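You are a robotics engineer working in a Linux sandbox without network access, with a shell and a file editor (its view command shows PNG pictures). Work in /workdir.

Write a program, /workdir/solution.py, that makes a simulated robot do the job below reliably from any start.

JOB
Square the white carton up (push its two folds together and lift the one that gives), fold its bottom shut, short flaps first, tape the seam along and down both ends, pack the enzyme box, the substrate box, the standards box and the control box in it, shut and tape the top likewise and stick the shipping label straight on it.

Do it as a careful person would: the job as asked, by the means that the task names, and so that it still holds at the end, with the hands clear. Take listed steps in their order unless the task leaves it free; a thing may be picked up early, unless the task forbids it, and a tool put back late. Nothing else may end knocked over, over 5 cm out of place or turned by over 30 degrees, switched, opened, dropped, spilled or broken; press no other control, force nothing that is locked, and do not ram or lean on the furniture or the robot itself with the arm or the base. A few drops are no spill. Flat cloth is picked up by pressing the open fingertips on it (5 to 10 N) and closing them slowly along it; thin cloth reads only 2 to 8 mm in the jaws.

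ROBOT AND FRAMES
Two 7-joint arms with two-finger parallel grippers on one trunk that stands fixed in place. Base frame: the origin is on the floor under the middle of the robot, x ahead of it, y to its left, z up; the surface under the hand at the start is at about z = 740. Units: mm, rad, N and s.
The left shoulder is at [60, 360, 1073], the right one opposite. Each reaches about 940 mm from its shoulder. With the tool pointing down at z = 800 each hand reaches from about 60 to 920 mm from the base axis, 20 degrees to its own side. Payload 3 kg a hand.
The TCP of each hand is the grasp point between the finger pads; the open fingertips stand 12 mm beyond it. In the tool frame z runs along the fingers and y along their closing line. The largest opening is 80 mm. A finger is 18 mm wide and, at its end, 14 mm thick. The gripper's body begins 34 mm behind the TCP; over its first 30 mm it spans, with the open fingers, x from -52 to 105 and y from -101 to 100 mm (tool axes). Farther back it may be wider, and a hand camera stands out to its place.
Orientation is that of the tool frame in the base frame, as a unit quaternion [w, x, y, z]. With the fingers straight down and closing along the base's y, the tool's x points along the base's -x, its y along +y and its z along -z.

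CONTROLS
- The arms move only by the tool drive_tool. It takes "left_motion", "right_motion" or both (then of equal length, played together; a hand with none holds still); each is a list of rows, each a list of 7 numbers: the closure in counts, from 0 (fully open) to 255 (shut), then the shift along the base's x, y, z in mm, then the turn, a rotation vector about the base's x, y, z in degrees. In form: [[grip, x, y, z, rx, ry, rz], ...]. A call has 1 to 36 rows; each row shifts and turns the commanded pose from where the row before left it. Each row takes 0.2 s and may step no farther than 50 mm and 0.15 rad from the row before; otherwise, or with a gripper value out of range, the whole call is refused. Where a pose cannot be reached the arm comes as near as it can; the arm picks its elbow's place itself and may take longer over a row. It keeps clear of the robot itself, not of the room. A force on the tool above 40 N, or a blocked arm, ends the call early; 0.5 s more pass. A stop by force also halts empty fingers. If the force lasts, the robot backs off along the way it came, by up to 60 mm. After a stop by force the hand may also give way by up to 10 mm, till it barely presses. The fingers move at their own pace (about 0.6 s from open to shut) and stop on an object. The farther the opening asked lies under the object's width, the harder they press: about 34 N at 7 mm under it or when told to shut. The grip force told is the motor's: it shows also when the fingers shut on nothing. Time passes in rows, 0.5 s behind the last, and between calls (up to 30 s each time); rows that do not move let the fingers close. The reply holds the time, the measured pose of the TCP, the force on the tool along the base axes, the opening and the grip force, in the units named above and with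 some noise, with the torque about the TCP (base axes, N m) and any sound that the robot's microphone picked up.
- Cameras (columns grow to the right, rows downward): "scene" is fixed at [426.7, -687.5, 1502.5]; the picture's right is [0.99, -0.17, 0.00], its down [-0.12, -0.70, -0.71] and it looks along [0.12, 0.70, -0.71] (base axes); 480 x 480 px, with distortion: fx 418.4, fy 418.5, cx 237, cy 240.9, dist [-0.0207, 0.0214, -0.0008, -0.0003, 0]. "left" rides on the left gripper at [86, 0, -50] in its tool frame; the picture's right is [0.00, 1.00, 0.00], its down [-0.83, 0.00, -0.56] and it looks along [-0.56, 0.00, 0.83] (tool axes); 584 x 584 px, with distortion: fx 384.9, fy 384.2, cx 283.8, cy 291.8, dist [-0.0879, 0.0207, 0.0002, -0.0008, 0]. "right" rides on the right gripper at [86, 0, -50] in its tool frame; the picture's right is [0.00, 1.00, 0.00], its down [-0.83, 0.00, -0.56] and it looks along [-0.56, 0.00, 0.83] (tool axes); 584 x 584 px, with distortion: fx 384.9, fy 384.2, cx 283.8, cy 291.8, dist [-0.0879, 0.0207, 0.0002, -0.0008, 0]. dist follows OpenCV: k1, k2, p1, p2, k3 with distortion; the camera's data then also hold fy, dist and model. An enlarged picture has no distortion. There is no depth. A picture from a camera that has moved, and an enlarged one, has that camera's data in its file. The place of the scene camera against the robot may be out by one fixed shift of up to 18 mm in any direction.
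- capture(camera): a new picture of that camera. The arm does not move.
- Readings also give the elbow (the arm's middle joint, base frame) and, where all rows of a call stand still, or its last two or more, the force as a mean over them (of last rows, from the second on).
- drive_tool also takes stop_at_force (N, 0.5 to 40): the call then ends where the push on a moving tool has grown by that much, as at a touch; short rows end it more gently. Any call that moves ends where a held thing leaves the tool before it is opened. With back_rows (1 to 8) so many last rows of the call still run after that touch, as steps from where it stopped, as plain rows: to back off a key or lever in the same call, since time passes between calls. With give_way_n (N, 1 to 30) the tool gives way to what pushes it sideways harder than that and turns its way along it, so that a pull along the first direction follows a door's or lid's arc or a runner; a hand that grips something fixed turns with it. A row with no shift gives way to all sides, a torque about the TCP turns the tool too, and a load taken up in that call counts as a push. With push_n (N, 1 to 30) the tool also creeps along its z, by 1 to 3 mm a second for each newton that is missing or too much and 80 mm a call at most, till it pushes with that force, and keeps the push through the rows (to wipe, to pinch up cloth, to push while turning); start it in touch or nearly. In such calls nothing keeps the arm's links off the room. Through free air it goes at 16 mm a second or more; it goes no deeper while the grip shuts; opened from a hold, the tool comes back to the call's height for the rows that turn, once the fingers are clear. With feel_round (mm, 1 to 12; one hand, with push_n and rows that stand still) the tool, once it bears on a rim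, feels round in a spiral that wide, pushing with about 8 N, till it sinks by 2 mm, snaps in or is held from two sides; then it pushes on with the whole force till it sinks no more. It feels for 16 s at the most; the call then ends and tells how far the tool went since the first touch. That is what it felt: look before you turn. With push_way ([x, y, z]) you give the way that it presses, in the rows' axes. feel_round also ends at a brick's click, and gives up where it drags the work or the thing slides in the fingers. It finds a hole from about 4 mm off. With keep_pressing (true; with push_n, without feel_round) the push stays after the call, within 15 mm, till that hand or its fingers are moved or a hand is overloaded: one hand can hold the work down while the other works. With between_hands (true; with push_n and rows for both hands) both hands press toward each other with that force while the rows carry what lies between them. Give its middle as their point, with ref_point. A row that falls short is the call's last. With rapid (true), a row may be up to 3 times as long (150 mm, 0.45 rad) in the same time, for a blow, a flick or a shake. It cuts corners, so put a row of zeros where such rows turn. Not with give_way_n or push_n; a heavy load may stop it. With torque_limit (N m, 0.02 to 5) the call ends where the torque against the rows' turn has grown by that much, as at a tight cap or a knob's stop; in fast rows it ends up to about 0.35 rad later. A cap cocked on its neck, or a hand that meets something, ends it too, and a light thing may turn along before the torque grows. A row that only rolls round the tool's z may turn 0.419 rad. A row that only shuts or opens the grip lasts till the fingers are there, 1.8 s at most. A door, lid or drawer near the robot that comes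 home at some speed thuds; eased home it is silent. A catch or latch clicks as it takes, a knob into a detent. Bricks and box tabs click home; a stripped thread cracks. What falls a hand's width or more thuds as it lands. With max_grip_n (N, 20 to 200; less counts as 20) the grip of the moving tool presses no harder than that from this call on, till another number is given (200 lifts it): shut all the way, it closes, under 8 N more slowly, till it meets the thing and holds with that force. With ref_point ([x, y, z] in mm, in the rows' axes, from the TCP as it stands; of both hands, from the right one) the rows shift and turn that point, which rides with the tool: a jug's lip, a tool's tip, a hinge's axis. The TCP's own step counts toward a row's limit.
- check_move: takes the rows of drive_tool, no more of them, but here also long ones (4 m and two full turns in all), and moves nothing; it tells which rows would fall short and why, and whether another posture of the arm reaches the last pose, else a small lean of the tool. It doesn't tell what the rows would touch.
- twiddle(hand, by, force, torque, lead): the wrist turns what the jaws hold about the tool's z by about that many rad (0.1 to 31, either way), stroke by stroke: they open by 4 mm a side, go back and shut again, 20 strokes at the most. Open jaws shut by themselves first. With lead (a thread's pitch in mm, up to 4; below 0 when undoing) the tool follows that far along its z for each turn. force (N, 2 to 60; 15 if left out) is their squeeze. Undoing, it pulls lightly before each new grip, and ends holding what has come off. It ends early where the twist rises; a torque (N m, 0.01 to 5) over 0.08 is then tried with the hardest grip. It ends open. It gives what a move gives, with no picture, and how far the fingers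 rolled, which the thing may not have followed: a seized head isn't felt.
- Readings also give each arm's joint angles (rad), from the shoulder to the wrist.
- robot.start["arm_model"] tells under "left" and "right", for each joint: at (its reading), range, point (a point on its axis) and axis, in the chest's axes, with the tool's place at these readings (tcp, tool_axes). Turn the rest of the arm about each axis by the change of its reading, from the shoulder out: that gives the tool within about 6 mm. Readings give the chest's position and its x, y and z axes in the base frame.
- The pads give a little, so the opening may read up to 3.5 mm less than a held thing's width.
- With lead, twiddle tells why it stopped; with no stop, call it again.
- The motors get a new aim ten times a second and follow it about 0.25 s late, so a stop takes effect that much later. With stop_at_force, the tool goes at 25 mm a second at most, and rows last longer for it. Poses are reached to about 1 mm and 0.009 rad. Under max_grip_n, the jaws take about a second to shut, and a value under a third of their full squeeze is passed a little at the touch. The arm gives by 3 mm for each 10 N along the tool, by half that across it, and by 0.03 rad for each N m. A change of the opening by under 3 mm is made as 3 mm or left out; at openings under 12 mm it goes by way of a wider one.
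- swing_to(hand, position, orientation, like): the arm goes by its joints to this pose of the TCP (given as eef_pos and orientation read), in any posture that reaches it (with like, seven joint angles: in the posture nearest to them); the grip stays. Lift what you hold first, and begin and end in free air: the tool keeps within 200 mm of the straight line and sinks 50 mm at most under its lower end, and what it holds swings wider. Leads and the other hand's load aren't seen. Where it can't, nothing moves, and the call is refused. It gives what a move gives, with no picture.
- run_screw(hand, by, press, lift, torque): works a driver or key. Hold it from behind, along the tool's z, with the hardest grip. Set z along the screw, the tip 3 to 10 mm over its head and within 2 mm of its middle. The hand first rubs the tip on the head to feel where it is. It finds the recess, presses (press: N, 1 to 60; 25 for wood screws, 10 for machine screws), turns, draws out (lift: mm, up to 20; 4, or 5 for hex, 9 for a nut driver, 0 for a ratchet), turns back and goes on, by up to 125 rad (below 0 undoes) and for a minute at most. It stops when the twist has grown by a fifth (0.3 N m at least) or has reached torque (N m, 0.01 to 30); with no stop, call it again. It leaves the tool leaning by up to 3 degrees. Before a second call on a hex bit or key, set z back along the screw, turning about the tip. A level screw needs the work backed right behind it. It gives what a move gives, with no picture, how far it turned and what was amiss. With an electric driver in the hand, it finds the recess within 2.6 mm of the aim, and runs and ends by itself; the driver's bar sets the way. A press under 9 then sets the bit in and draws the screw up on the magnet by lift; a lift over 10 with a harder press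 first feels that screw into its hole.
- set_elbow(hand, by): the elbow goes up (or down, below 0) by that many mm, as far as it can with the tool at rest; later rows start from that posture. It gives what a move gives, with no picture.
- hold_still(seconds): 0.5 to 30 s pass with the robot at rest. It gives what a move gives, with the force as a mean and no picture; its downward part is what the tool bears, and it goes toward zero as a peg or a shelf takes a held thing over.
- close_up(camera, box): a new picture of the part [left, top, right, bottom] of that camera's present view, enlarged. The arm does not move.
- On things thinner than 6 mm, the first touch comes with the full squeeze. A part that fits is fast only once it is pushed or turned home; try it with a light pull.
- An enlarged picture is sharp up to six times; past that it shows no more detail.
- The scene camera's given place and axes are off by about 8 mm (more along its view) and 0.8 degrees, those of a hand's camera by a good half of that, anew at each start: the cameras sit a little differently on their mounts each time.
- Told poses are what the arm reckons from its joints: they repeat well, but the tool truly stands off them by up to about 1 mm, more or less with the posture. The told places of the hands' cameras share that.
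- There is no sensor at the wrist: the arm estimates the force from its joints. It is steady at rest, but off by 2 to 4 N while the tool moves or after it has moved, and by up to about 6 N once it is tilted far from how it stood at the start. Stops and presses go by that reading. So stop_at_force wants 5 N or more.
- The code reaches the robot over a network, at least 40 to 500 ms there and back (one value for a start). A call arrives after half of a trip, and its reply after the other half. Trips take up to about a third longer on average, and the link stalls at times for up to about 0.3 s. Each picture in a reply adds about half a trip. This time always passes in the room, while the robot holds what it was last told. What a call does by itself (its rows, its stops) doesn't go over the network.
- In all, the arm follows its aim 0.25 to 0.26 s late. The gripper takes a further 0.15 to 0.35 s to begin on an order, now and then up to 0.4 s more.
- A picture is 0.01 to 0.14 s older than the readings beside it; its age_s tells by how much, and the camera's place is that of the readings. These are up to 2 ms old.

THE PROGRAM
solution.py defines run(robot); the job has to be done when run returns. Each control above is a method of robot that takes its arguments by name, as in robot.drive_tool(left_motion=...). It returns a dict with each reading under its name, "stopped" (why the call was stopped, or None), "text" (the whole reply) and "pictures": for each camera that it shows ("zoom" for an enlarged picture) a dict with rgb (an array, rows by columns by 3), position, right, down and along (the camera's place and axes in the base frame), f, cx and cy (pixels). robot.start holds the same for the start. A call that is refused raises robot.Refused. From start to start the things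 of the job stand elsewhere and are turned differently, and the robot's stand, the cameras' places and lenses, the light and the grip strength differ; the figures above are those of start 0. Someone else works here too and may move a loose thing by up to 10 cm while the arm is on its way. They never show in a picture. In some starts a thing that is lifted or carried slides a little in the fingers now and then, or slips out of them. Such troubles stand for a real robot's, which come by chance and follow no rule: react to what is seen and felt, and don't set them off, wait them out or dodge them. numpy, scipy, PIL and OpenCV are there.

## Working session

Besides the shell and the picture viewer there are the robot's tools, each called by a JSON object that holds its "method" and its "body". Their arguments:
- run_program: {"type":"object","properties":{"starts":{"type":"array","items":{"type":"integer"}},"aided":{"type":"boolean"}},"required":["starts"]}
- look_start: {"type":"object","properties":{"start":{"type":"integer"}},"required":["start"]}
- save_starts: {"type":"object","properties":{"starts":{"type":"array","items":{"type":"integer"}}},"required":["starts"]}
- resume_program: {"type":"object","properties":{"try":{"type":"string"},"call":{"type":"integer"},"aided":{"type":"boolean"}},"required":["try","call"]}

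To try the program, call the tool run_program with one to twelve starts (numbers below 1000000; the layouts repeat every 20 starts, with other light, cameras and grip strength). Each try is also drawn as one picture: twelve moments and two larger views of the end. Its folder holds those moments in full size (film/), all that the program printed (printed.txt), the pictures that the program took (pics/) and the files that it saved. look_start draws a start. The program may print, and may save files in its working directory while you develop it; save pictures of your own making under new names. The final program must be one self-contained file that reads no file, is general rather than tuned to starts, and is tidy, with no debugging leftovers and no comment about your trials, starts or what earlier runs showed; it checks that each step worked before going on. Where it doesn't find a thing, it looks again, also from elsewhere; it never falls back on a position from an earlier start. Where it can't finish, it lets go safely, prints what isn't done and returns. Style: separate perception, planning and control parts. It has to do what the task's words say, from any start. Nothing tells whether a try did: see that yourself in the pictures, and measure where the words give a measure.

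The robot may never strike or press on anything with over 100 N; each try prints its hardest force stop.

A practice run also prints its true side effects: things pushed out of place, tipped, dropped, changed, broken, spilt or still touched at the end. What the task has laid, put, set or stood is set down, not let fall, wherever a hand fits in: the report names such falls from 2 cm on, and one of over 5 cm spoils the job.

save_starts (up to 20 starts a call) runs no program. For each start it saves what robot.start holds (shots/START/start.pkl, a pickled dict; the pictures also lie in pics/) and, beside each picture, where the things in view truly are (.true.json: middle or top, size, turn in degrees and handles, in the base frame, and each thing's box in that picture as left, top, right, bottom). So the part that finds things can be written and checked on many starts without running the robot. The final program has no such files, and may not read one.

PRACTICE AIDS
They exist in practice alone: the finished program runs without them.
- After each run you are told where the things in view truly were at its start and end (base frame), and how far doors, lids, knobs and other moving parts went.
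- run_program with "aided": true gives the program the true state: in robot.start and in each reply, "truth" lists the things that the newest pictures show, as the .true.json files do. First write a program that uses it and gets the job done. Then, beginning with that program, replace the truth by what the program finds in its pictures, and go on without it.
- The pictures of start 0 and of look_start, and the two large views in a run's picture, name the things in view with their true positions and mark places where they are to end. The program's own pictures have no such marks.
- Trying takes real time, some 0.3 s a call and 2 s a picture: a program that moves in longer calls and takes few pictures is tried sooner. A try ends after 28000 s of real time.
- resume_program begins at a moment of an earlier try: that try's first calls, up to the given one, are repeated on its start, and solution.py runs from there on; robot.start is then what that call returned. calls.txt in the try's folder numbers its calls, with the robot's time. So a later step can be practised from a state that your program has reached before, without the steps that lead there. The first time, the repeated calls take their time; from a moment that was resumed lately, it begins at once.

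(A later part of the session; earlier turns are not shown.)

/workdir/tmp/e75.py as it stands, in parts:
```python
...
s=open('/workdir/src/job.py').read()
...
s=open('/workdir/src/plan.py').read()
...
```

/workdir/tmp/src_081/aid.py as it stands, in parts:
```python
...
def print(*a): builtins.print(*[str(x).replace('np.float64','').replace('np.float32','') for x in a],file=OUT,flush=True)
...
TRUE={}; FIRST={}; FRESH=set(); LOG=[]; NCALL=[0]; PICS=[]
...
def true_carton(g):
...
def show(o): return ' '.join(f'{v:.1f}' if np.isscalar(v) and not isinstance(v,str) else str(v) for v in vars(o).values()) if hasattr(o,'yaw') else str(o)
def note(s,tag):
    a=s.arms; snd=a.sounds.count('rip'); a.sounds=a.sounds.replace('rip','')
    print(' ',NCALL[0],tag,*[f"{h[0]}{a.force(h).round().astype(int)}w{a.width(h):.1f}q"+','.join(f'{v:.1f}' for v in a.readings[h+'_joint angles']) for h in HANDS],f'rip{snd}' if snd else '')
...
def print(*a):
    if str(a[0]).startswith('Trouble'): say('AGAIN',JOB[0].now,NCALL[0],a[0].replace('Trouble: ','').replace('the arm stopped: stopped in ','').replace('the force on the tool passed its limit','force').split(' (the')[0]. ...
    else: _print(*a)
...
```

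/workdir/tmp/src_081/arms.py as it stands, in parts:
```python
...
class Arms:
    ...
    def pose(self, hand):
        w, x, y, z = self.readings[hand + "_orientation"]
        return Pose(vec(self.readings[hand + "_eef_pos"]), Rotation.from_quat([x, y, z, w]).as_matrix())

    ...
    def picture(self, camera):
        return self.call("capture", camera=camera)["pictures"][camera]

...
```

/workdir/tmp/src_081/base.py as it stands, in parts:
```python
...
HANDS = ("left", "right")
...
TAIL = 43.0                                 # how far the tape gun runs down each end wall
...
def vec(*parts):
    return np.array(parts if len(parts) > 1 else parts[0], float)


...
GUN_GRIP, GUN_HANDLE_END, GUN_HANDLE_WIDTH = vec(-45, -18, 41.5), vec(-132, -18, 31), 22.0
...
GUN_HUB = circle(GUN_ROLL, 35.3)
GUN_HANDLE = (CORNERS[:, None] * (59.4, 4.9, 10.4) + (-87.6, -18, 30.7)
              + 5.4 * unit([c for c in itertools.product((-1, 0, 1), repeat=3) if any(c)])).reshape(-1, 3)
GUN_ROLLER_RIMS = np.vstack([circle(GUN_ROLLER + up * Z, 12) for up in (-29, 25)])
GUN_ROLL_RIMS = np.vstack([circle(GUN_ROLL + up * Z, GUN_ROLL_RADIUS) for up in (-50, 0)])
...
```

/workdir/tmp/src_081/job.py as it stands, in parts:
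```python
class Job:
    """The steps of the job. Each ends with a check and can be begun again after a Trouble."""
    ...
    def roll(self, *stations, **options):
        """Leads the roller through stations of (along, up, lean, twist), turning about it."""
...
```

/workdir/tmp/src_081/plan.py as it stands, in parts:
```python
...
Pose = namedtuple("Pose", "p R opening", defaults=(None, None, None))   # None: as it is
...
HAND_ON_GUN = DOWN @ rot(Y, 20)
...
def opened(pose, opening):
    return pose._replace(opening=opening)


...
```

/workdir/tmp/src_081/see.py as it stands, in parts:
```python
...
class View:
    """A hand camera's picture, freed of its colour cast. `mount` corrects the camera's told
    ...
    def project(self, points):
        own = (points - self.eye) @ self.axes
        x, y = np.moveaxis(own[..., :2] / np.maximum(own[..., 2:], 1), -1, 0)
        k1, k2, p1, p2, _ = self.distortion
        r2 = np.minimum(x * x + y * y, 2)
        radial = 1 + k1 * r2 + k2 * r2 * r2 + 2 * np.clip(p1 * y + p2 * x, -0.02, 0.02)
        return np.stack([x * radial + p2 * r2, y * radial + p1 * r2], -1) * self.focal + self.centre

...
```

View /workdir/runs/082_start30/film.png

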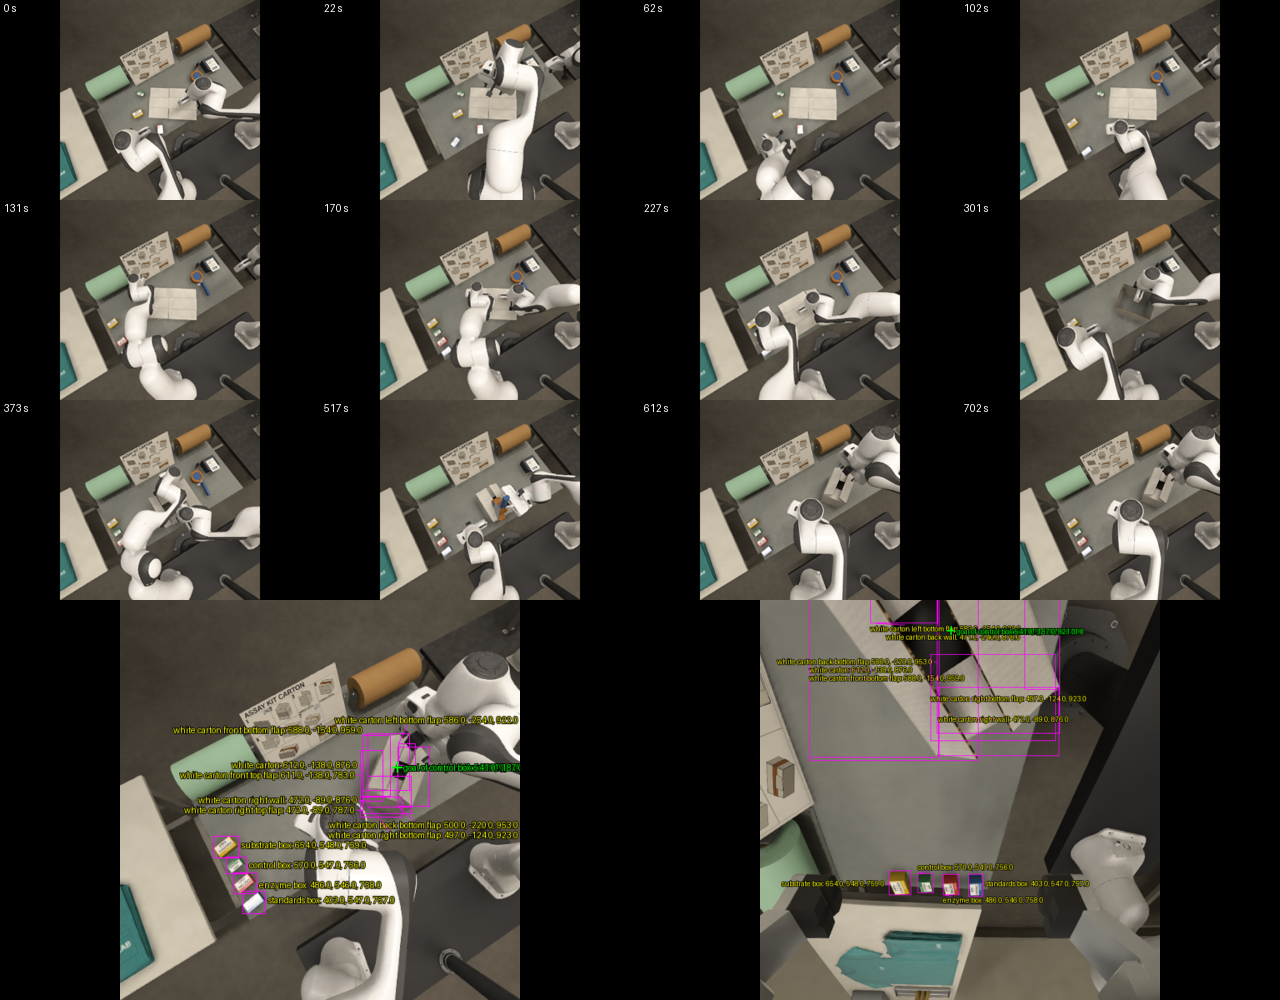

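```bash
cd /workdir && python3 - <<'E'
from PIL import Image
a=Image.open('runs/082_start30/film/09_517s.png'); print(a.size)
w=a.size[0]; a=a.crop((int(w*.42),int(w*.33),int(w*.8),int(w*.71))).resize((600,600),Image.LANCZOS)
b=Image.open('runs/082_start30/pics/248_scene.png').resize((600,600))
o=Image.new('RGB',(1200,600)); o.paste(a,(0,0)); o.paste(b,(600,0)); o.save('tmp/m1.jpg',quality=88)
E
for r in 074_start21 074_start22 074_start26 082_start28 082_start29 082_start32; do echo $r; ./p $r | grep -E " (free|up|edge|top|end|near wall|wall|cut) |heard.*snap" | sed -E 's/ l\[[^]]*\]w[0-9.]*q[^ ]*//; s/q[-0-9.,]+//' | tr -s ' ' | tr '\n' '|' ; echo; done
```

```text
(640, 400)
074_start21
 188 free r[ 2 2 -2]w21.9 | 189 up r[ 8 3 -4]w22.6 rip2| 190 edge r[ 3 2 -5]w21.9 rip1| 197 top 10 r[3 0 5]w21.9 | 198 top r[5 0 4]w21.9 rip2| 201 end r[ 2 1 -4]w21.9 rip4| 212 wall -135 r[-3 0 -4]w21.9 rip1| 213 near wall r[-4 3 -3]w21.9 rip2| heard 217 snap| 217 cut 38 r[ 0 3 -4]w21.9 | 473 free r[ 1 1 -3]w21.9 | 474 up r[ 7 2 -2]w23.0 rip3| 475 edge r[ 1 2 -3]w21.9 rip1| 481 top 11 r[ 2 -1 5]w21.9 | 482 top r[2 2 6]w21.9 rip2| 485 end r[ 3 1 -5]w21.9 rip4| 500 wall -131 r[-5 2 -3]w21.9 rip1| 501 near wall r[-5 2 -2]w21.9 rip2| heard 505 snap| 505 cut 38 r[ 0 2 -5]w21.9 |
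074_start22
 245 free r[-2 2 -1]w21.8 | 246 up r[4 3 0]w23.0 rip3| 247 edge r[-2 3 0]w21.8 rip1| 256 top 8 r[ 0 1 10]w21.8 | 257 top r[ 0 1 12]w21.8 rip2| 260 end r[-1 4 2]w21.8 rip4| 278 wall -128 r[-8 1 0]w21.8 rip1| 279 near wall r[-9 2 0]w21.8 rip2| heard 282 snap| 282 cut 41 r[-2 2 -1]w21.8 | 546 free r[-2 2 0]w21.8 | 547 up r[ 5 1 -1]w22.7 rip2| 548 edge r[-2 3 0]w21.8 rip1| 557 top 8 r[-2 3 7]w21.8 | 558 top r[-2 4 9]w21.8 rip2| 561 end r[-2 0 -2]w21.8 rip4| 577 wall -130 r[-8 1 0]w21.8 rip1| 578 near wall r[-10 2 0]w22.1 rip2| heard 581 snap| 581 cut 41 r[-5 3 -1]w22.1 |
074_start26
 165 free r[-5 -4 -4]w21.8 | 166 up r[ 0 -4 -6]w22.8 rip2| 167 edge r[-6 -4 -4]w21.8 rip1| 175 top 9 r[-4 -4 4]w21.8 | 176 top r[-5 -4 4]w21.8 rip2| 179 end r[-6 -4 -3]w21.8 rip4| 192 wall -133 r[-10 -3 -4]w21.8 rip1| 193 near wall r[-7 -3 -6]w21.8 rip2| heard 198 snap| 198 cut 35 r[-7 -3 -4]w21.8 | 564 free r[-5 -4 -2]w21.8 | 565 up r[ 0 -5 -4]w22.8 rip3| 566 edge r[-5 -4 -3]w21.8 rip1| 574 top 9 r[-5 -5 6]w21.8 | 575 top r[-4 -4 6]w21.8 rip2| 578 end r[-5 -3 -2]w21.8 rip4| 593 wall -131 r[-12 -4 -4]w21.8 rip1| 594 near wall r[-12 -5 -4]w22.1 rip2| heard 597 snap| 597 cut 41 r[-7 -5 -5]w22.1 |
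082_start28
 160 free r[-1 -3 -5]w21.8 | 161 up r[ 5 -3 -5]w22.8 rip2| 162 edge r[ 0 -4 -6]w21.8 | 168 top 11 r[ 0 -1 2]w21.8 rip1| 169 top r[ 0 -2 4]w21.8 rip2| 172 end r[ 2 -3 -5]w21.8 rip4| 188 wall -130 r[-9 -3 -5]w22.1 rip1| 189 near wall r[-9 -3 -5]w22.1 rip2| heard 192 snap| 192 cut 41 r[-4 -4 -5]w22.4 | 455 free r[ 0 -1 -4]w21.8 | 456 up r[ 5 -1 -5]w22.8 rip2| 457 edge r[ 0 -1 -6]w21.8 | 465 top 9 r[ 1 -2 5]w21.8 rip1| 466 top r[ 0 -2 6]w21.8 rip2| 469 end r[ 1 -1 -5]w21.8 rip4| 483 wall -132 r[-9 -1 -4]w21.8 rip1| 484 near wall r[-10 0 -5]w22.1 rip2| heard 487 snap| 487 cut 41 r[-1 -2 -8]w22.1 |
082_start29
 176 free r[ 0 -1 -6]w21.8 | 177 up r[ 6 -1 -8]w22.4 rip2| 178 edge r[ 0 -2 -7]w21.8 rip1| 187 top 8 r[ 0 -1 4]w21.8 | 188 top r[ 2 -1 3]w21.8 rip2| 191 end r[ 0 0 -6]w21.8 rip4| 204 wall -133 r[-6 -1 -4]w21.8 rip1| 205 near wall r[-7 -1 -1]w21.8 rip2| heard 209 snap| 209 cut 38 r[-2 -1 -6]w21.8 | 456 free r[ 1 -2 -5]w21.8 | 457 up r[ 7 -1 -7]w22.4 rip2| 458 edge r[ 0 0 -6]w21.8 rip1| 465 top 10 r[ 1 -1 3]w21.8 | 466 top r[2 0 3]w21.8 rip2| 469 end r[ 0 0 -6]w21.8 rip4| 481 wall -134 r[-6 -1 -4]w21.8 rip1| 482 near wall r[-6 -1 -3]w21.8 rip2| heard 485 snap| 485 cut 41 r[-2 -1 -5]w21.8 |
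082_start32
 178 free r[-2 -2 0]w21.8 | 179 up r[ 6 -2 -3]w22.4 rip2| 180 edge r[ 0 -2 -3]w21.8 rip1| 190 top 7 r[-1 -2 8]w21.8 | 191 top r[ 2 -1 6]w21.8 rip2| 194 end r[-1 1 -3]w21.8 rip4| 209 wall -131 r[-7 -1 -3]w21.8 rip1| 210 near wall r[-8 0 -1]w21.8 rip2| heard 214 snap| 214 cut 38 r[-3 2 -1]w21.8 | 537 free r[-1 -1 -1]w21.8 | 538 up r[ 8 -2 -3]w22.3 rip2| 539 edge r[ 0 -1 -3]w21.8 rip1| 548 top 8 r[ 0 -2 7]w21.8 | 549 top r[3 0 7]w21.8 rip2| 552 end r[ 0 -1 -2]w21.8 rip4| 569 wall -129 r[-9 1 -2]w21.8 rip1| 570 near wall r[-9 1 1]w21.8 rip2| heard 573 snap| 573 cut 41 r[-4 -1 -2]w21.8 |
```

View /workdir/tmp/m1.jpg

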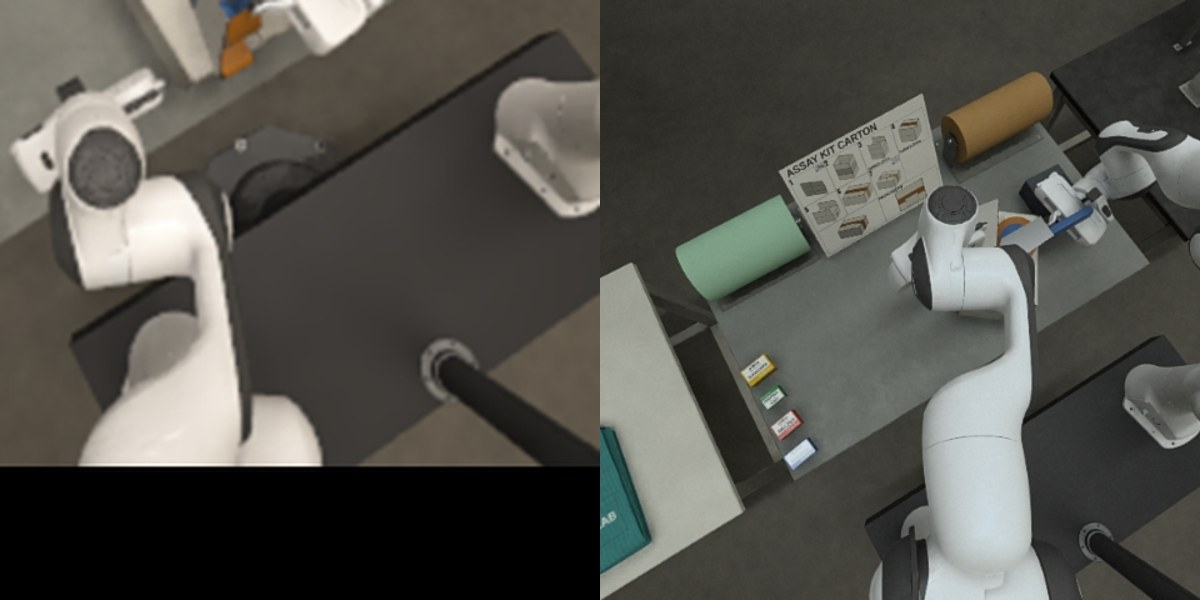

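```bash
cd /workdir && cat src/see.py
```

```text
# ======================================================================================
# Perception
# ======================================================================================

COLOURS = {"enzyme": (0, 16, 0.2), "substrate": (49, 11, 0.26), "standards": (214, 25, 0.2),
           "control": (128, 32, 0.16), "gun": (214, 25, 0.24), "tape": (30, 11, 0.26)}    # hue, spread, saturation
MAP_STEP = 4
MAP = np.moveaxis(np.mgrid[120:1150:MAP_STEP, -820:860:MAP_STEP, 0:1], 0, -1)[:, :, 0] + TABLE_Z * Z
SEARCHES = ((18, 6, 3), (128, 36, 8))    # distance, angle and step: near the guess, then widely
DIRECTIONS = 12     # edges are sorted into so many directions


class View:
    """A hand camera's picture, freed of its colour cast. `mount` corrects the camera's told
    place: a shift and a turn in its own axes."""

    def __init__(self, picture, mount):
        self.picture = picture
        told = vec([picture["right"], picture["down"], picture["along"]]).T
        self.eye = vec(picture["position"]) + told @ mount[:3]
        self.axes = told @ Rotation.from_rotvec(mount[3:], degrees=True).as_matrix()
        self.focal = vec(picture["f"], picture.get("fy", picture["f"]))
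        self.centre = vec(picture["cx"], picture["cy"])
        self.distortion = vec(picture.get("dist", np.zeros(5)))

    def remounted(self, mount):
        return View(self.picture, mount)

    def project(self, points):
        own = (points - self.eye) @ self.axes
        x, y = np.moveaxis(own[..., :2] / np.maximum(own[..., 2:], 1), -1, 0)
        k1, k2, p1, p2, _ = self.distortion
        r2 = np.minimum(x * x + y * y, 2)
        radial = 1 + k1 * r2 + k2 * r2 * r2 + 2 * np.clip(p1 * y + p2 * x, -0.02, 0.02)
        return np.stack([x * radial + p2 * r2, y * radial + p1 * r2], -1) * self.focal + self.centre

    def own_rays(self, pixels):
        matrix = vec([[self.focal[0], 0, self.centre[0]], [0, self.focal[1], self.centre[1]], Z])
        flat = cv2.undistortPoints(vec(pixels).reshape(-1, 1, 2), matrix, self.distortion)[:, 0]
        return unit(np.column_stack([flat, np.ones(len(flat))]))

    def level_points(self, pixels, up):
        """Where the pixels' rays come down to this height over the table."""
        rays = self.own_rays(pixels) @ self.axes.T
        return self.eye + rays * (TABLE_Z + up - self.eye[2]) / np.minimum(rays[:, 2:], -1e-3)

    def shows(self, points):
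        return sample(self.unhidden, self.project(points)) > 0

    @cached_property
    def unhidden(self):
        """The pixels that are clear of the picture's border and of the hand's open fingers."""
        mask = np.pad(np.ones(np.subtract(self.picture["rgb"].shape[:2], 8), np.uint8), 4)
        tool = frame(self.axes[:, 2], self.axes[:, 0]) @ rot(Y, CAMERA_TILT)
        for side in (1, -1):
            finger = (CORNERS * (12, 15, 28) + (0, 51 * side, -14) - CAMERA_IN_TOOL) @ tool.T + self.eye
            cv2.fillConvexPoly(mask, cv2.convexHull(self.project(finger).astype(np.int32)), 0)
        return mask

    @cached_property
    def rgb(self):
        rgb = cv2.GaussianBlur(self.picture["rgb"].astype(np.float32), (0, 0), 0.7)
        plain = rgb[(rgb.min(2) > 0.6 * rgb.max(2)) & (rgb.min(2) > 0.7 * np.median(rgb)) & (rgb.max(2) < 245)]
        return rgb / np.median(plain / plain.mean(1, keepdims=True), axis=0)

    def coloured(self, thing):
        hue, spread, saturation = COLOURS[thing]
        hsv = cv2.cvtColor(self.rgb, cv2.COLOR_RGB2HSV)
        strong = hsv[..., 1] * hsv[..., 2] > saturation * (hsv[..., 2] + 25)
        return (strong & (abs(wrap(hsv[..., 0] - hue)) < spread)).astype(np.uint8)

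    def patches(self, thing):
        """The pixels of each patch that has this thing's colour."""
        _, numbers, stats, _ = cv2.connectedComponentsWithStats(self.coloured(thing))
        return [np.argwhere(numbers == i)[:, ::-1] for i in np.flatnonzero(stats[:, 4] > 30) if i]

    @cached_property
    def shade(self):
        return np.log(self.rgb + 25)

    @cached_property
    def edge_distances(self):
        """For each direction, how far each pixel is from an edge that runs that way."""
        slopes = [cv2.Sobel(cv2.GaussianBlur(self.shade.mean(2), (0, 0), 1.0), -1, *order) for order in ((1, 0), (0, 1))]
        edges = cv2.Canny(*((1000 * slope).astype(np.int16) for slope in slopes), 70, 160, L2gradient=True) > 0
        across = np.degrees(np.arctan2(slopes[1], slopes[0]))
        others = [~(edges & (abs(wrap(across - 180 * i / DIRECTIONS, 180)) < 16)) for i in range(DIRECTIONS)]
        return np.stack([cv2.distanceTransform(other.astype(np.uint8), cv2.DIST_L2, 3) for other in others], -1)


def sample(image, pixels, *layer):
    """The image at the nearest pixels, or at its border for those outside."""
    at = np.clip(np.rint(pixels).astype(int), 0, np.subtract(image.shape[1::-1], 1))
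    return image[(at[..., 1], at[..., 0], *layer)]


def varied(thing, names, numbers):
    return replace(thing, **dict(zip(names, map(float, numbers))))


def adjust(thing, names, misfit, scale):
    """Changes the named numbers of a thing till its misfit is least, outliers aside."""
    start = vec([getattr(thing, name) for name in names])
    result = optimize.least_squares(lambda change: np.r_[misfit(varied(thing, names, start + change)), 0.02 * change],
                                    0 * start, loss="cauchy", f_scale=scale, x_scale=5.0, ftol=1e-4)
    return varied(thing, names, start + result.x)


# ---- the cameras' mounts ----

def ray_misses(views, rays):
    """The angle by which pairs of rays from two views miss each other, and how far off they meet."""
    a, b, base = rays[0] @ views[0].axes.T, rays[1] @ views[1].axes.T, views[1].eye - views[0].eye
    normal = np.cross(a, b)
    square = (normal ** 2).sum(1) + 1e-12
    ranges = vec([(np.cross(base, ray) * normal).sum(1) / square for ray in (b, a)])
    return normal @ base / np.sqrt(square) / np.hypot(*ranges), ranges.min(0)


def fit_mounts(views_by_hand):
    """How the cameras really sit on the hands: the mounts at which views of the same details agree."""
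    sift, details = cv2.SIFT_create(3000, contrastThreshold=0.012), []
    for hand, views in enumerate(views_by_hand):
        for view in views:
            grey = cv2.cvtColor(view.picture["rgb"], cv2.COLOR_RGB2GRAY)
            points, looks = sift.detectAndCompute(grey, view.unhidden)
            details.append((hand, view, view.own_rays([point.pt for point in points]), np.sqrt(looks)))
    pairs = []
    for pair in itertools.combinations(details, 2):
        hands, views, rays, looks = zip(*pair)
        rays = vec([(rays[0][best.queryIdx], rays[1][best.trainIdx])
                    for best, next_best in cv2.BFMatcher().knnMatch(*looks, k=2)
                    if best.distance < 0.85 * next_best.distance]).reshape(-1, 2, 3).swapaxes(0, 1)
        miss, distance = ray_misses(views, rays)
        pairs.append((hands, views, rays[:, (abs(miss) < 0.04) & (distance > 200) & (distance < 4000)]))

    def misfit(numbers):
        mounts = numbers.reshape(2, 6)
        misses = [400 * ray_misses([view.remounted(mounts[hand]) for hand, view in zip(hands, views)], rays)[0]
                  for hands, views, rays in pairs]
        return np.concatenate([*misses, *(mounts / (12, 12, 12, 1.2, 1.2, 1.2))])

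    numbers = np.zeros(12)
    for scale in (3, 1, 0.4):
        numbers = optimize.least_squares(misfit, numbers, loss="cauchy", f_scale=scale).x
    return dict(zip(HANDS, numbers.reshape(2, 6)))


# ---- searching the whole table ----

def best_match(views, up, layers_of, template, yaws, allowed):
    """Where a template of weighted points best fits what the views show at this height."""
    points = MAP + up * Z
    seen = [view.shows(points)[..., None] for view in views]
    layers = sum(layers_of(view, view.project(points)) * s for view, s in zip(views, seen)) / (sum(seen) + 1)
    best, reach = (-np.inf, None), int(np.linalg.norm(template(0)[0], axis=1).max() / MAP_STEP) + 1
    for yaw in yaws:
        offsets, weights = template(yaw)
        kernel = np.zeros((2 * reach + 1, 2 * reach + 1, layers.shape[2]))
        np.add.at(kernel, tuple(np.rint(offsets[:, :2] / MAP_STEP).astype(int).T + reach), weights / len(weights))
        score = allowed(MAP) * sum(cv2.filter2D(layers[..., i], -1, kernel[..., i], borderType=cv2.BORDER_CONSTANT)
                                   for i in range(layers.shape[2]))
        if score.max() > best[0]:
            best = score.max(), Place(*MAP.reshape(-1, 3)[score.argmax(), :2], yaw)
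    STAT['match'] = best[0]
    return best[1]


def match_outline(views, corners, up, yaws, allowed):
    """Where a level outline lies that has its bright side on the left."""
    def slopes(view, pixels):
        slope = np.stack(np.gradient(cv2.GaussianBlur(sample(view.shade, pixels).mean(2), (0, 0), 1.0)), -1)
        return slope / (np.linalg.norm(slope, axis=2, keepdims=True) + 0.04)

    corners = np.pad(vec(corners), ((0, 0), (0, 1)))
    points, normals = vec([(point, np.cross(Z, unit(b - a))) for a, b in zip(corners, corners[1:])
                           for point in np.linspace(a, b, int(level_distance(a, b) / 2))]).swapaxes(0, 1)
    return best_match(views, up, slopes, lambda yaw: (points @ rot(Z, yaw).T, (normals @ rot(Z, yaw).T)[:, :2]),
                      yaws, allowed)


def rectangle(x0, x1, y0, y1):
    return [(x0, y0), (x1, y0), (x1, y1), (x0, y1), (x0, y0)]


def find_table(views):
    """The table's edges and the foot of the leaflet that stands on it."""
    corner = match_outline(views, [(400, 0), (0, 0), (0, -TABLE_WIDTH), (400, -TABLE_WIDTH)], 0, [0],
                           lambda points: (points[..., 0] < 600) & (points[..., 1] > 300))
    middle = corner.at(480, -TABLE_WIDTH / 2)
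    foot = match_outline(views, [(0, 210), (0, -210)], 2, range(-20, 21, 2),
                         lambda points: (abs(points - middle) < (110, 120, 1)).all(-1))
    return Table(corner.x, corner.y, foot)


# ---- fitting slabs to edges ----

def slab(origin, axes, *spans):
    """A cuboid as its three half edges and its middle, in columns."""
    axes, spans = np.transpose(axes), vec(spans)
    return np.column_stack([axes * np.ptp(spans, axis=1) / 2, origin + axes @ spans.mean(1)])


class Outline:
    """Points on those edges of a thing's slabs that a view shows."""

    def __init__(self, view, slabs):
        inverse = np.linalg.inv(slabs[:, :, :3])
        eyes = np.einsum("sij,sj->si", inverse, view.eye - slabs[:, :, 3])
        marks = []
        for index, axis, a, b in itertools.product(range(len(slabs)), range(3), (1, -1), (1, -1)):
            sizes = 2 * np.linalg.norm(slabs[index, :, :3], axis=0)
            faces_shown = int(a * eyes[index, axis - 2] > 1) + int(b * eyes[index, axis - 1] > 1)
            if faces_shown == 1 or faces_shown == 2 and sizes.min() > 10:
                marks += [(index, axis, *(t, a, b, t, a, b)[3 - axis:6 - axis], 1)
                          for t in np.linspace(-1, 1, 6 + int(sizes[axis] / 9))[1:-1]]
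        marks = vec(marks)
        self.view, self.index, self.own = view, marks[:, 0].astype(int), marks[:, 2:]
        points = self.points(slabs)
        ways = np.einsum("sij,pj->psi", inverse, points - view.eye) + 1e-9
        entry, exit_ = np.sort([(-1 - eyes) / ways, (1 - eyes) / ways], axis=0)
        hidden = (entry.max(2) < np.minimum(exit_.min(2) - 1e-4, 0.99)).any(1)
        run = view.project(points + unit(slabs[self.index, :, marks[:, 1].astype(int)])) - view.project(points)
        keep = ~hidden & view.shows(points)
        self.index, self.own, self.normals = self.index[keep], self.own[keep], unit(run[keep, ::-1] * (1, -1))

    def points(self, slabs):
        return np.einsum("pij,pj->pi", slabs[self.index], self.own)

    def nearness(self, points, reach):
        """From 1 for points that fall on an edge of their direction to 0 at `reach` pixels from one."""
        direction = np.rint(heading(self.normals.T) * DIRECTIONS / 180).astype(int) % DIRECTIONS
        return np.maximum(1 - (sample(self.view.edge_distances, self.view.project(points), direction) / reach) ** 2, 0)

    def snap(self, slabs, reach):
        """The edge pixels nearby across the outline, and how far each can be trusted."""
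        pixels, steps = self.view.project(self.points(slabs)), np.arange(-reach - 1, reach + 1.1, 0.25)
        grid = pixels[:, None] + self.normals[:, None] * steps[:, None]
        aside = self.normals[:, None, ::-1] * (1, -1)
        profile = np.mean([cv2.remap(self.view.shade, (grid + t * aside).astype(np.float32), None, cv2.INTER_CUBIC,
                                     borderMode=cv2.BORDER_REPLICATE) for t in (-3, -1, 1, 3)], axis=0)
        contrast, steps = np.linalg.norm(profile[:, 8:] - profile[:, :-8], axis=2), steps[4:-4]
        peaks = (contrast == ndimage.maximum_filter1d(contrast, 9, mode="constant", cval=0)) & (abs(steps) < reach)
        trust = peaks * contrast ** 2 / (contrast ** 2 + 0.2 ** 2)
        best = (trust * (1 - 0.6 * (steps / reach) ** 2)).argmax(1)
        return pixels + self.normals * steps[best, None], trust[np.arange(len(best)), best]


def outlines(views, slabs):
    found = [outline for outline in (Outline(view, slabs) for view in views) if len(outline.index) > 5]
    if not found:
        raise NotSeen("it is out of view")
    return found


def edge_support(views, slabs, reach=3.0):
    """The share of the outlines that lies on edges."""
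    return np.concatenate([o.nearness(o.points(slabs), reach) for o in outlines(views, slabs)]).mean()


def search_place(views, slabs_of, thing, distance, angle, step):
    """The place within this distance and angle at which the thing's outline best meets edges."""
    slabs = slabs_of(thing)
    shifts = vec(list(itertools.product(*[np.arange(-distance, distance + 1, step)] * 2, [0])))
    shown, best = outlines(views, slabs), (-1, None)
    for turn in np.linspace(-angle, angle, 2 * (angle // 3) + 1):
        score = sum(o.nearness((o.points(slabs) - thing.at()) @ rot(Z, turn).T + thing.at() + shifts[:, None],
                               step + 2).sum(1) for o in shown)
        if score.max() > best[0]:
            best = score.max(), (*(thing.at() + shifts[score.argmax()])[:2], thing.yaw + turn)
    return varied(thing, PLACE, best[1])


def search_angle(views, slabs_of, thing, name, angles):
    """The best of these angles for a part that turns."""
    def merit(angle):
        slabs = slabs_of(varied(thing, [name], [angle]))
        return (sum((o.nearness(o.points(slabs), 5) - 0.4).sum() for o in outlines(views, slabs))
                - 0.03 * abs(angle - getattr(thing, name)))

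    return varied(thing, [name], [max(angles, key=merit)])


def fit_edges(views, slabs_of, thing, names):
    for reach in (8, 5, 3, 3):
        slabs = slabs_of(thing)
        found = [(outline, *outline.snap(slabs, reach)) for outline in outlines(views, slabs)]

        def misfit(candidate):
            moved = slabs_of(candidate)
            return np.concatenate([((o.view.project(o.points(moved)) - pixels) * o.normals).sum(1) * trust
                                   for o, pixels, trust in found])

        thing = adjust(thing, names, misfit, reach / 4)
    return thing


def first_supported(views, slabs_of, candidates, least, name):
    for thing in candidates:
        STAT['support'] = edge_support(views, slabs_of(thing)); STAT['last'] = thing
        if edge_support(views, slabs_of(thing)) > least:
            return thing
    raise NotSeen(f"the {name} isn't to be seen")


def tube_slabs(tube):
    slant, half = tube.wall_direction(tube.corner), WALL / 2 + FLAP
    level, rising = (tube.along, tube.across, Z), (tube.along, slant, np.cross(slant, tube.along))
    return vec([slab(tube.at(), level, (-half, half), (-120, 120), (0, CARD)),
                slab(tube.at(up=CARD) + 170 * slant, level, (-half, half), (-120, 120), (0, CARD)),
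                *(slab(tube.at(0, 120 * side, CARD), rising, (CARD - half, half - CARD), (0, 170), (0, CARD * side))
                  for side in (1, -1))])


def find_tube(views, guess):
    def candidates():
        starts = [(guess, limits) for limits in SEARCHES]
        starts += [(replace(guess, corner=corner), (128, 12, 8)) for corner in (30, 2, 15, 45, 60, 75, 90)]
        for start, limits in starts:
            tube = search_place(views, tube_slabs, start, *limits)
            if tube.flat:
                yield fit_edges(views, tube_slabs, tube, PLACE)
            tube = search_angle(views, tube_slabs, tube, "corner", range(2, 135, 2))
            sheared = [Tube(*tube.at(0, -3 * by)[:2], tube.yaw, tube.corner + by) for by in (-3, 0, 3)]
            yield max((fit_edges(views, tube_slabs, shape, (*PLACE, "corner")) for shape in sheared),
                      key=lambda fit: edge_support(views, tube_slabs(fit)))

    return first_supported(views, tube_slabs, candidates(), 0.58, "carton")


def search_tube(views, table):
    place = match_outline(views, rectangle(-135, 135, -290, 120), 12, range(-60, 61, 2), table.holds)
    return find_tube(views, Tube(place.x, place.y, place.yaw))


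def carton_slabs(carton):
    across, slabs, half = rot(Z, carton.skew) @ carton.across, [], (-CARD / 2, CARD / 2)
    sides = [(across * HALF_WIDTH, carton.along, 120, 120, carton.rim, (carton.left, carton.right)),
             (carton.along * HALF_LENGTH, -across, 85, 82, carton.rim - CARD, (carton.far_flap, carton.near_flap))]
    for offset, run, wall, flap, rim, angles in sides:
        for side, angle in zip((1, -1), angles):
            foot, out = carton.at() + offset * side, np.cross(Z, run) * side
            slabs += [slab(foot, (run, Z, out), (-wall, wall), (0, rim), half),
                      slab(foot + rim * Z, (run, *flap_axes(out, angle)), (-flap, flap), (0, FLAP), half)]
    return vec(slabs)


def find_carton(views, guess):
    """The standing carton and the angles of those flaps that are free to move and can be seen."""
    longs = {} if guess.shut else {"left": 90, "right": 90}
    shorts = {"near_flap": 102, "far_flap": 102}

    def candidates():
        for limits in SEARCHES:
            carton, flaps = search_place(views, carton_slabs, guess, *limits), []
            for name, most in (longs | shorts).items():
                if name in longs or min(carton.left, carton.right) < 35:
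                    carton = search_angle(views, carton_slabs, carton, name, range(-70, most + 1, 4))
                    flaps.append(name)
            yield fit_edges(views, carton_slabs, carton, (*PLACE, *flaps, *["skew"] * (len(views) > 1)))

    return first_supported(views, carton_slabs, candidates(), 0.5, "carton")


def label_slabs(label):
    return slab(label.at(up=FEEDER_HEIGHT), (label.along, label.across, Z), vec(-1, 1) * LABEL_LENGTH / 2,
                vec(-1, 1) * LABEL_WIDTH / 2, (0, 0.1))[None]


def find_label(views, allowed):
    outline = rectangle(-LABEL_LENGTH / 2, LABEL_LENGTH / 2, -LABEL_WIDTH / 2, LABEL_WIDTH / 2)
    label = match_outline(views, outline, FEEDER_HEIGHT, range(-75, 76, 5), allowed)
    return first_supported(views, label_slabs, [fit_edges(views, label_slabs, label, PLACE)], 0.6, "label")


# ---- fitting coloured things to their patches ----

COMPASS = circle(0 * X, 1)[:, :2].T


def extents(pixels):
    """How far the pixels reach in each direction."""
    return (pixels @ COMPASS).max(0)


def find_box(views, name, allowed, floor=0.0):
    """The box within the allowed area, however it lies."""
    patches = []
    for view in views:
        for pixels in view.patches(name):
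            points = view.level_points(pixels, floor + 25)
            inside = allowed(points)
            if inside.sum() > 30 and inside.mean() > 0.02:
                middle = points[inside].mean(0)
                patches.append((inside.sum() * np.sum((middle - view.eye) ** 2), middle, view, pixels[inside]))
    if not patches:
        raise NotSeen(f"the {name} box isn't to be seen")
    groups = [[p for p in patches if level_distance(p[1], patch[1]) < 60] for patch in patches]
    group = max(groups, key=lambda members: sum(np.sqrt(p[0]) for p in members))
    middle = np.average([p[1] for p in group], 0, [p[0] for p in group])
    views = list(dict.fromkeys(p[2] for p in sorted(group, key=lambda p: -len(p[3]))))[:3]

    def slabs_of(box):
        return slab(box.at(up=floor), (box.along, box.across, Z), *((-1, 1), (-1, 1), (0, 2)) * vec([box.size]).T / 2)[None]

    def merit(box):
        corners = box.to_base((CORNERS + Z) * box.size / 2 + floor * Z)
        outside = [np.maximum(extents(pixels) - extents(view.project(corners)), 0).mean() for _, _, view, pixels in group]
        return (edge_support(views, slabs_of(box)) + 0.08 * (box.size == BOX_SIZES[name])
                - min(0.1 * np.average(outside, weights=[p[0] for p in group]), 0.3))

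    length, width, height = BOX_SIZES[name]
    rough = [search_place(views, slabs_of, Box(*middle[:2], yaw, size), 33, 5, 3) for yaw in range(0, 180, 15)
             for size in ((length, width, height), (length, height, width), (height, width, length))]
    fine = [fit_edges(views, slabs_of, box, PLACE) for box in sorted(rough, key=merit)[-8:]]
    STAT['box'] = [round(max([merit(b) for b in fine if b.size[2]==h]+[0]), 2) for h in (height, width, length)]
    return first_supported(views, slabs_of, [max(fine, key=merit)], 0.5, f"{name} box")


def gun_parts(rest):
    """Two parts that show from above, each as its outer points and its colour."""
    if rest == "hub":
        return (np.minimum(GUN_HANDLE, (-38, 99, 99)), "gun"), (GUN_ROLL_RIMS[GUN_ROLL_RIMS[:, 1] > 20], "tape")
    return (GUN_HANDLE, "gun"), ((GUN_HUB, "gun") if rest == "plate" else (GUN_TAPE, "tape"))


def match_gun(views, allowed, rest):
    """Roughly, from the blue of its handle and hub and the colour of its tape."""
    blue, tape = np.linspace((-148, -18, 31), (-40, -18, 31), 60), circle(GUN_ROLL - 25 * Z, 46)
    if rest == "plate":
        blue = np.vstack([blue, circle(GUN_ROLL, 25)])
    marks, weights = np.vstack([blue, tape]), np.repeat(np.eye(2), (len(blue), len(tape)), axis=0)

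    def colours(view, pixels):
        return sample(np.dstack([view.coloured("gun"), view.coloured("tape")]), pixels)

    place = best_match(views, 48, colours, lambda yaw: (Gun(0, 0, yaw, rest).to_base(marks) * (1, 1, 0), weights),
                       range(-180, 180, 4), allowed)
    return Gun(place.x, place.y, place.yaw, rest)


def fit_gun(views, gun):
    """Makes the gun's parts reach as far in the views as the patches of their colours do."""
    def expected(view, part, candidate):
        return extents(np.clip(view.project(candidate.to_base(part)), 0, view.unhidden.shape[::-1]))

    for reach, scale in ((70, 8), (30, 4), (15, 1.5)):
        shapes = []
        for view, (part, colour) in itertools.product(views, gun_parts(gun.rest)):
            patches = [extents(patch) for patch in view.patches(colour)]
            misses = [abs(patch - expected(view, part, gun)).mean() for patch in patches]
            if min(misses, default=reach) < reach and view.shows(gun.to_base(part)).mean() > 0.4:
                shapes.append((view, part, patches[np.argmin(misses)]))
        if shapes:
            gun = adjust(gun, PLACE, lambda candidate: np.concatenate(
                [expected(view, part, candidate) - patch for view, part, patch in shapes]), scale)
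    return gun


def gun_agreement(views, gun):
    """How well the colours round the gun agree with those that it would have: 1 at best."""
    common = either = np.zeros(2)
    for view in views:
        drawn = np.zeros_like(view.unhidden)
        parts = [(GUN_HANDLE, 1), (GUN_ROLL_RIMS, 2), (GUN_ROLLER_RIMS, 2)]
        from_hub_side = (view.eye - gun.to_base(GUN_ROLL)) @ rot(Z, gun.yaw) @ gun.tilt @ Z > 0
        parts += [(GUN_HUB, 1)] if from_hub_side else [(GUN_HUB - 50 * Z, 1), (GUN_PLATE, 0)]
        for part, number in parts:
            cv2.fillConvexPoly(drawn, cv2.convexHull(view.project(gun.to_base(part)).astype(np.int32)), number)
        near = (cv2.dilate(drawn, np.ones((25, 25))) > 0) & (view.unhidden > 0)
        expected, seen = drawn[near] == [[1], [2]], vec([view.coloured(colour)[near] for colour in ("gun", "tape")]) > 0
        common, either = common + (expected & seen).sum(1), either + (expected | seen).sum(1)
    return (common / (either + 1)).mean()


def find_gun(views, allowed):
    """The tape gun, whichever way up."""
    for rests, least in ((["plate"], 0.7), (GUN_RESTS, 0.5)):
        guns = [fit_gun(views, match_gun(views, allowed, rest)) for rest in rests]
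        STAT['box'] = {g.rest: round(gun_agreement(views, g), 2) for g in guns}
        gun = max(guns, key=partial(gun_agreement, views))
        if gun_agreement(views, gun) > least:
            return gun
    raise NotSeen("the tape gun isn't to be seen")


# ---- checking the work ----

def tape_cover(views, carton):
    """The share that tape covers of the seam, and of its line down the far and the near wall."""
    downs = np.linspace(-10, -42, 17)
    lines = [(Z, [carton.lid(along) for along in np.linspace(-112, 112, 57)])]
    lines += [(end * carton.along, [carton.lid(end * 124, 0, up) for up in downs]) for end in (1, -1)]
    shares = []
    for normal, points in lines:
        view = max(views, key=lambda v: unit(v.eye - points[0]) @ normal)
        band = vec(points)[:, None] + np.outer((-8, 0, 8), carton.across)
        shares.append(sample(view.coloured("tape"), view.project(band)).mean())
    return shares


def print_cover(views, carton, across):
    """The share of black print in the place on the lid that is meant for the label."""
    points = vec([carton.lid(u, across + v) for u in range(-52, 53, 2) for v in range(-14, 33, 2)])
    greys = [sample(view.rgb, view.project(points)).max(1) for view in views]
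    return max((grey < 0.75 * np.percentile(grey, 80)).mean() for grey in greys)
STAT={}
```

```bash
cd /workdir && cp src/extra.py tmp/extra_droptest.py && cat > src/extra.py <<'E'

def test(s):
    a=s.arms; a.aim['right']=opened(a.aim['right'],0); out=[]
    def snap(tag):
        out.append((tag,a.pose('right'),[a.picture(h) for h in HANDS])); s.note(tag); print(TRUE['blue tape gun'])
    snap('free'); print(show(true_carton(s.carton)))
    s.carton=replace(s.carton,x=519.2,y=56.9,yaw=-.4); s.station=vec(142,-TAIL,0,0)
    s.roll((124, -TAIL), (118, -4), step=3); snap('up')
    s.roll((118, 17), step=3); snap('edge')
    pickle.dump(([(t,tuple(p),[dict(q) for q in v]) for t,p,v in out],s.mounts),open('held.pkl','wb'))
TRIES=1; Job.tape_seam=test
E
./b from 082_start30 tape1 at 158 upto flip extra
```

```text
resume 082_start30 158
```

{"method": "resume_program", "body": {"try": "082_start30", "call": 158, "aided": true}}

```text
start 30: the program ran to its end; ended at 495 s after 10 calls; force stops 0; side effects: kit carton back bottom is still touched; kit carton front bottom is still touched; tape gun is still touched; picture: runs/083_start30/film.png
truly, at the start (base frame, mm): white carton middle [598.0, 99.0, 742.0], turned -123.0 degrees; enzyme box middle [416.0, 235.0, 758.0], turned -26.0 degrees; white carton inside top [561.0, 123.0, 828.0], turned -123.0 degrees; substrate box middle [618.0, 332.0, 759.0], turned 88.0 degrees; standards box middle [431.0, 455.0, 757.0], turned 113.0 degrees; control box middle [763.0, 226.0, 756.0], turned -139.0 degrees; shipping label middle [659.0, -445.0, 815.0], turned -92.0 degrees; white carton back wall middle [505.0, -43.0, 752.0], turned to 178.0 degrees (shut 90.0, open 0.0); white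 carton back bottom flap middle [427.0, 8.0, 752.0], turned to 0.0 degrees (shut 90.0, open 0.0); white carton back top flap middle [583.0, -95.0, 752.0], turned to 0.0 degrees (shut 90.0, open 0.0); white carton front bottom flap middle [520.0, 150.0, 742.0], turned to 0.0 degrees (shut 90.0, open 0.0); white carton left wall middle [618.0, 128.0, 749.0], turned to 2.0 degrees (shut 90.0, open 0.0); white carton front top flap middle [677.0, 47.0, 742.0], turned to 0.0 degrees (shut 90.0, open 0.0); white carton left bottom flap middle [542.0, 177.0, 749.0], turned to 0.0 degrees (shut 90.0, open 0.0); white carton left top flap middle [693.0, 79.0, 749.0], turned to 0.0 degrees (shut 90.0, open 0.0); blue tape gun middle [606.0, -280.0, 769.0], turned -8.0 degrees
truly, at the end (base frame, mm): white carton middle [524.0, 142.0, 876.0], turned 180.0 degrees; enzyme box middle [486.0, 546.0, 758.0], turned 100.0 degrees; white carton inside top [523.0, 56.0, 921.0], turned 180.0 degrees; substrate box middle [654.0, 548.0, 759.0], turned 100.0 degrees; standards box middle [403.0, 547.0, 757.0], turned 99.0 degrees; control box middle [570.0, 547.0, 756.0], turned -80.0 degrees; shipping label middle [659.0, -445.0, 815.0], turned -92.0 degrees; white carton right bottom flap middle [441.0, 55.0, 923.0], turned to 90.1 degrees (shut 90.0, open 0.0); blue tape gun middle [688.0, 57.0, 1087.0], turned 94.0 degrees; white carton back bottom flap middle [516.0, 12.0, 927.0], turned to 90.3 degrees (shut 90.0, open 0.0); white carton right wall middle [398.0, 56.0, 876.0], turned to 87.7 degrees (shut 90.0, open 0.0); white carton front bottom flap middle [523.0, 99.0, 927.0], turned to 90.3 degrees (shut 90.0, open 0.0); white carton left bottom flap middle [599.0, 57.0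, 923.0], turned to 90.7 degrees (shut 90.0, open 0.0); white carton right top flap middle [398.0, 57.0, 786.0], turned to 0.0 degrees (shut 90.0, open 0.0); white carton front top flap middle [524.0, 142.0, 783.0], turned to 0.8 degrees (shut 90.0, open 0.0); white carton left wall middle [642.0, 55.0, 876.0], turned to 87.7 degrees (shut 90.0, open 0.0)
truly, parts that move: white carton back wall turns from 90 (shut) to 0 (open) degrees: 178 at the start, 45 to 178 on the way, 92.3 at the end; white carton back bottom flap turns from 90 (shut) to 0 (open) degrees: 0 at the start, -85.9 to 90.3 on the way, 90.3 at the end; white carton back top flap turns from 90 (shut) to 0 (open) degrees: 0 at the start, 0 to 0.9 on the way, 0.9 at the end; white carton front bottom flap turns from 90 (shut) to 0 (open) degrees: 0 at the start, -86.3 to 90.3 on the way, 90.3 at the end; white carton left wall turns from 90 (shut) to 0 (open) degrees: 2 at the start, 2 to 135 on the way, 87.7 at the end; white carton front top flap turns from 90 (shut) to 0 (open) degrees: 0 at the start, 0 to 1.3 on the way, 0.8 at the end; white carton left bottom flap turns from 90 (shut) to 0 (open) degrees: 0 at the start, 0 to 151.2 on the way, 90.7 at the end; white carton left top flap turns from 90 (shut) to 0 (open) degrees: 0 at the start, 0 to 0 on the way, -0 at the end
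```

```bash
cd /workdir && ./p 083_start30 | cut -c1-260; cat tmp/S.py | head -30; cat > tmp/t_held.py <<'E'
import sys,pickle
exec(open('/workdir/src/base.py').read()+open('/workdir/src/see.py').read()+open('/workdir/src/plan.py').read())
out,mounts=pickle.load(open(f'/workdir/runs/{sys.argv[1]}/held.pkl','rb'))
rows=[]
for tag,p,pics in out:
    p=Pose(*p); R=p.R@HAND_ON_GUN.T; ims=[]
    for h,pic in zip(HANDS,pics):
        v=View(pic,mounts[h]); im=pic['rgb'][...,::-1].copy()
        for part in (GUN_HUB,GUN_ROLL_RIMS,GUN_ROLLER_RIMS,GUN_HANDLE):
            P=(part-GUN_GRIP)@R.T+p.p
            cv2.polylines(im,[cv2.convexHull(v.project(P).astype(np.int32))],True,(0,255,0),1)
        ims.append(im)
    rows.append(np.vstack(ims))
cv2.imwrite('/workdir/tmp/m1.jpg',cv2.resize(np.hstack(rows),None,fx=.8,fy=.8))
E
python3 tmp/t_held.py 083_start30
```

```text
tape1 159 481.4
  161 free l[ 0  0 15]w43.3q0.5,-0.0,0.2,2.5,-0.4,0.5,1.0 r[ 0 -1 -3]w21.8q0.3,0.7,-0.0,1.6,2.1,1.6,0.8 
{'name': 'blue tape gun', 'centre': [711.0, 59.0, 1028.0], 'size': [307.0, 125.0, 58.0], 'yaw': 86.0, 'tilt': 95, 'foot_top_z': [872.0, 1183.0], 'handles': [[693.0, 51.0, 1121.0]]}
520.0 55.4 -0.5 187.0 90.3 90.3 90.1 90.7 0.0
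  164 up l[-1  0 16]w43.3q0.5,-0.0,0.2,2.5,-0.4,0.5,1.0 r[ 5 -3 -4]w22.8q0.3,0.6,-0.0,1.7,2.1,1.6,0.8 
{'name': 'blue tape gun', 'centre': [694.0, 57.0, 1069.0], 'size': [307.0, 125.0, 58.0], 'yaw': 45.0, 'tilt': 95, 'foot_top_z': [909.0, 1229.0], 'handles': [[669.0, 50.0, 1160.0]]}
  167 edge l[ 0 -1 15]w43.3q0.5,-0.0,0.2,2.5,-0.4,0.5,1.0 r[-2 -2 -5]w21.8q0.4,0.5,-0.0,1.7,2.1,1.6,0.8 rip1
{'name': 'blue tape gun', 'centre': [688.0, 57.0, 1087.0], 'size': [307.0, 125.0, 58.0], 'yaw': 94.0, 'tilt': 94, 'foot_top_z': [931.0, 1242.0], 'handles': [[671.0, 51.0, 1180.0]]}
flip 168 494.8
import json,glob,pickle,time,sys,os
exec(open('/workdir/src/base.py').read()); exec(compile(open('/workdir/src/see.py').read(),'/workdir/src/see.py','exec')); exec(open('/workdir/src/plan.py').read())
np.set_printoptions(precision=2,suppress=True,linewidth=200)
def pic(f): d=json.load(open(f[:-3]+'json')); d['rgb']=cv2.imread(f)[...,::-1].copy(); d['file']=f; return d
def sdir(i): return glob.glob(f'/workdir/runs/03[012]_start{i}')[0]
def spics(i,h,first=1): return [pic(f) for f in sorted(glob.glob(sdir(i)+f'/pics/*{h}.png'))[first:]]
def truth(i): return json.load(open(sdir(i)+'/truth.json'))
def looks(run):
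    """the logged looks of a run with their pictures"""
    d=glob.glob(f'/workdir/runs/{run}*')[0] if '_' not in run else '/workdir/runs/'+run
    L=pickle.load(open(d+'/log.pkl','rb'))['log']; F={h:sorted(glob.glob(d+f'/pics/*_{h}.png'),key=lambda f:int(f.split('/')[-1].split('_')[0]))[1:] for h in HANDS}
    for e in L:
        e['files']={}
        for h in e['calls']:
            p,R=e['poses'][h]; eye=p+R@CAMERA_IN_TOOL
            while F[h]:
                f=F[h].pop(0)
                if np.linalg.norm(vec(json.load(open(f[:-3]+'json'))['position'])-eye)<3: e['files'][h]=f; break
    return L
def mounts(key,P):
    f=f'/workdir/tmp/cache/{key}.npy'; os.makedirs('/workdir/tmp/cache',exist_ok=True)
    if not os.path.exists(f): np.save(f,list(fit_mounts([[View(p,np.zeros(6)) for p in P(h)] for h in HANDS]).values()))
    return dict(zip(HANDS,np.load(f)))
def sviews(i): m=mounts(f's{i}',lambda h:spics(i,h)); return [View(p,m[h]) for h in HANDS for p in spics(i,h)]
def err(o,t,dy=0,per=360): return '%4.1f %4.1f %4.1f'%(o.x-t['centre'][0],o.y-t['centre'][1],wrap(o.yaw-t['yaw']-dy,per))
def draw(v,slabs,k=1):
    im=cv2.resize(np.clip(v.rgb,0,255).astype(np.uint8)[...,::-1],None,fx=k,fy=k,interpolation=cv2.INTER_CUBIC); o=Outline(v,slabs); P=o.points(slabs)
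    for u,n in zip(v.project(P),o.nearness(P,3)): cv2.circle(im,tuple(np.rint(((u+.5)*k-.5)*16).astype(int).tolist()),20,(0,255,0) if n>.4 else (0,0,255),-1,cv2.LINE_AA,4)
    return im
```

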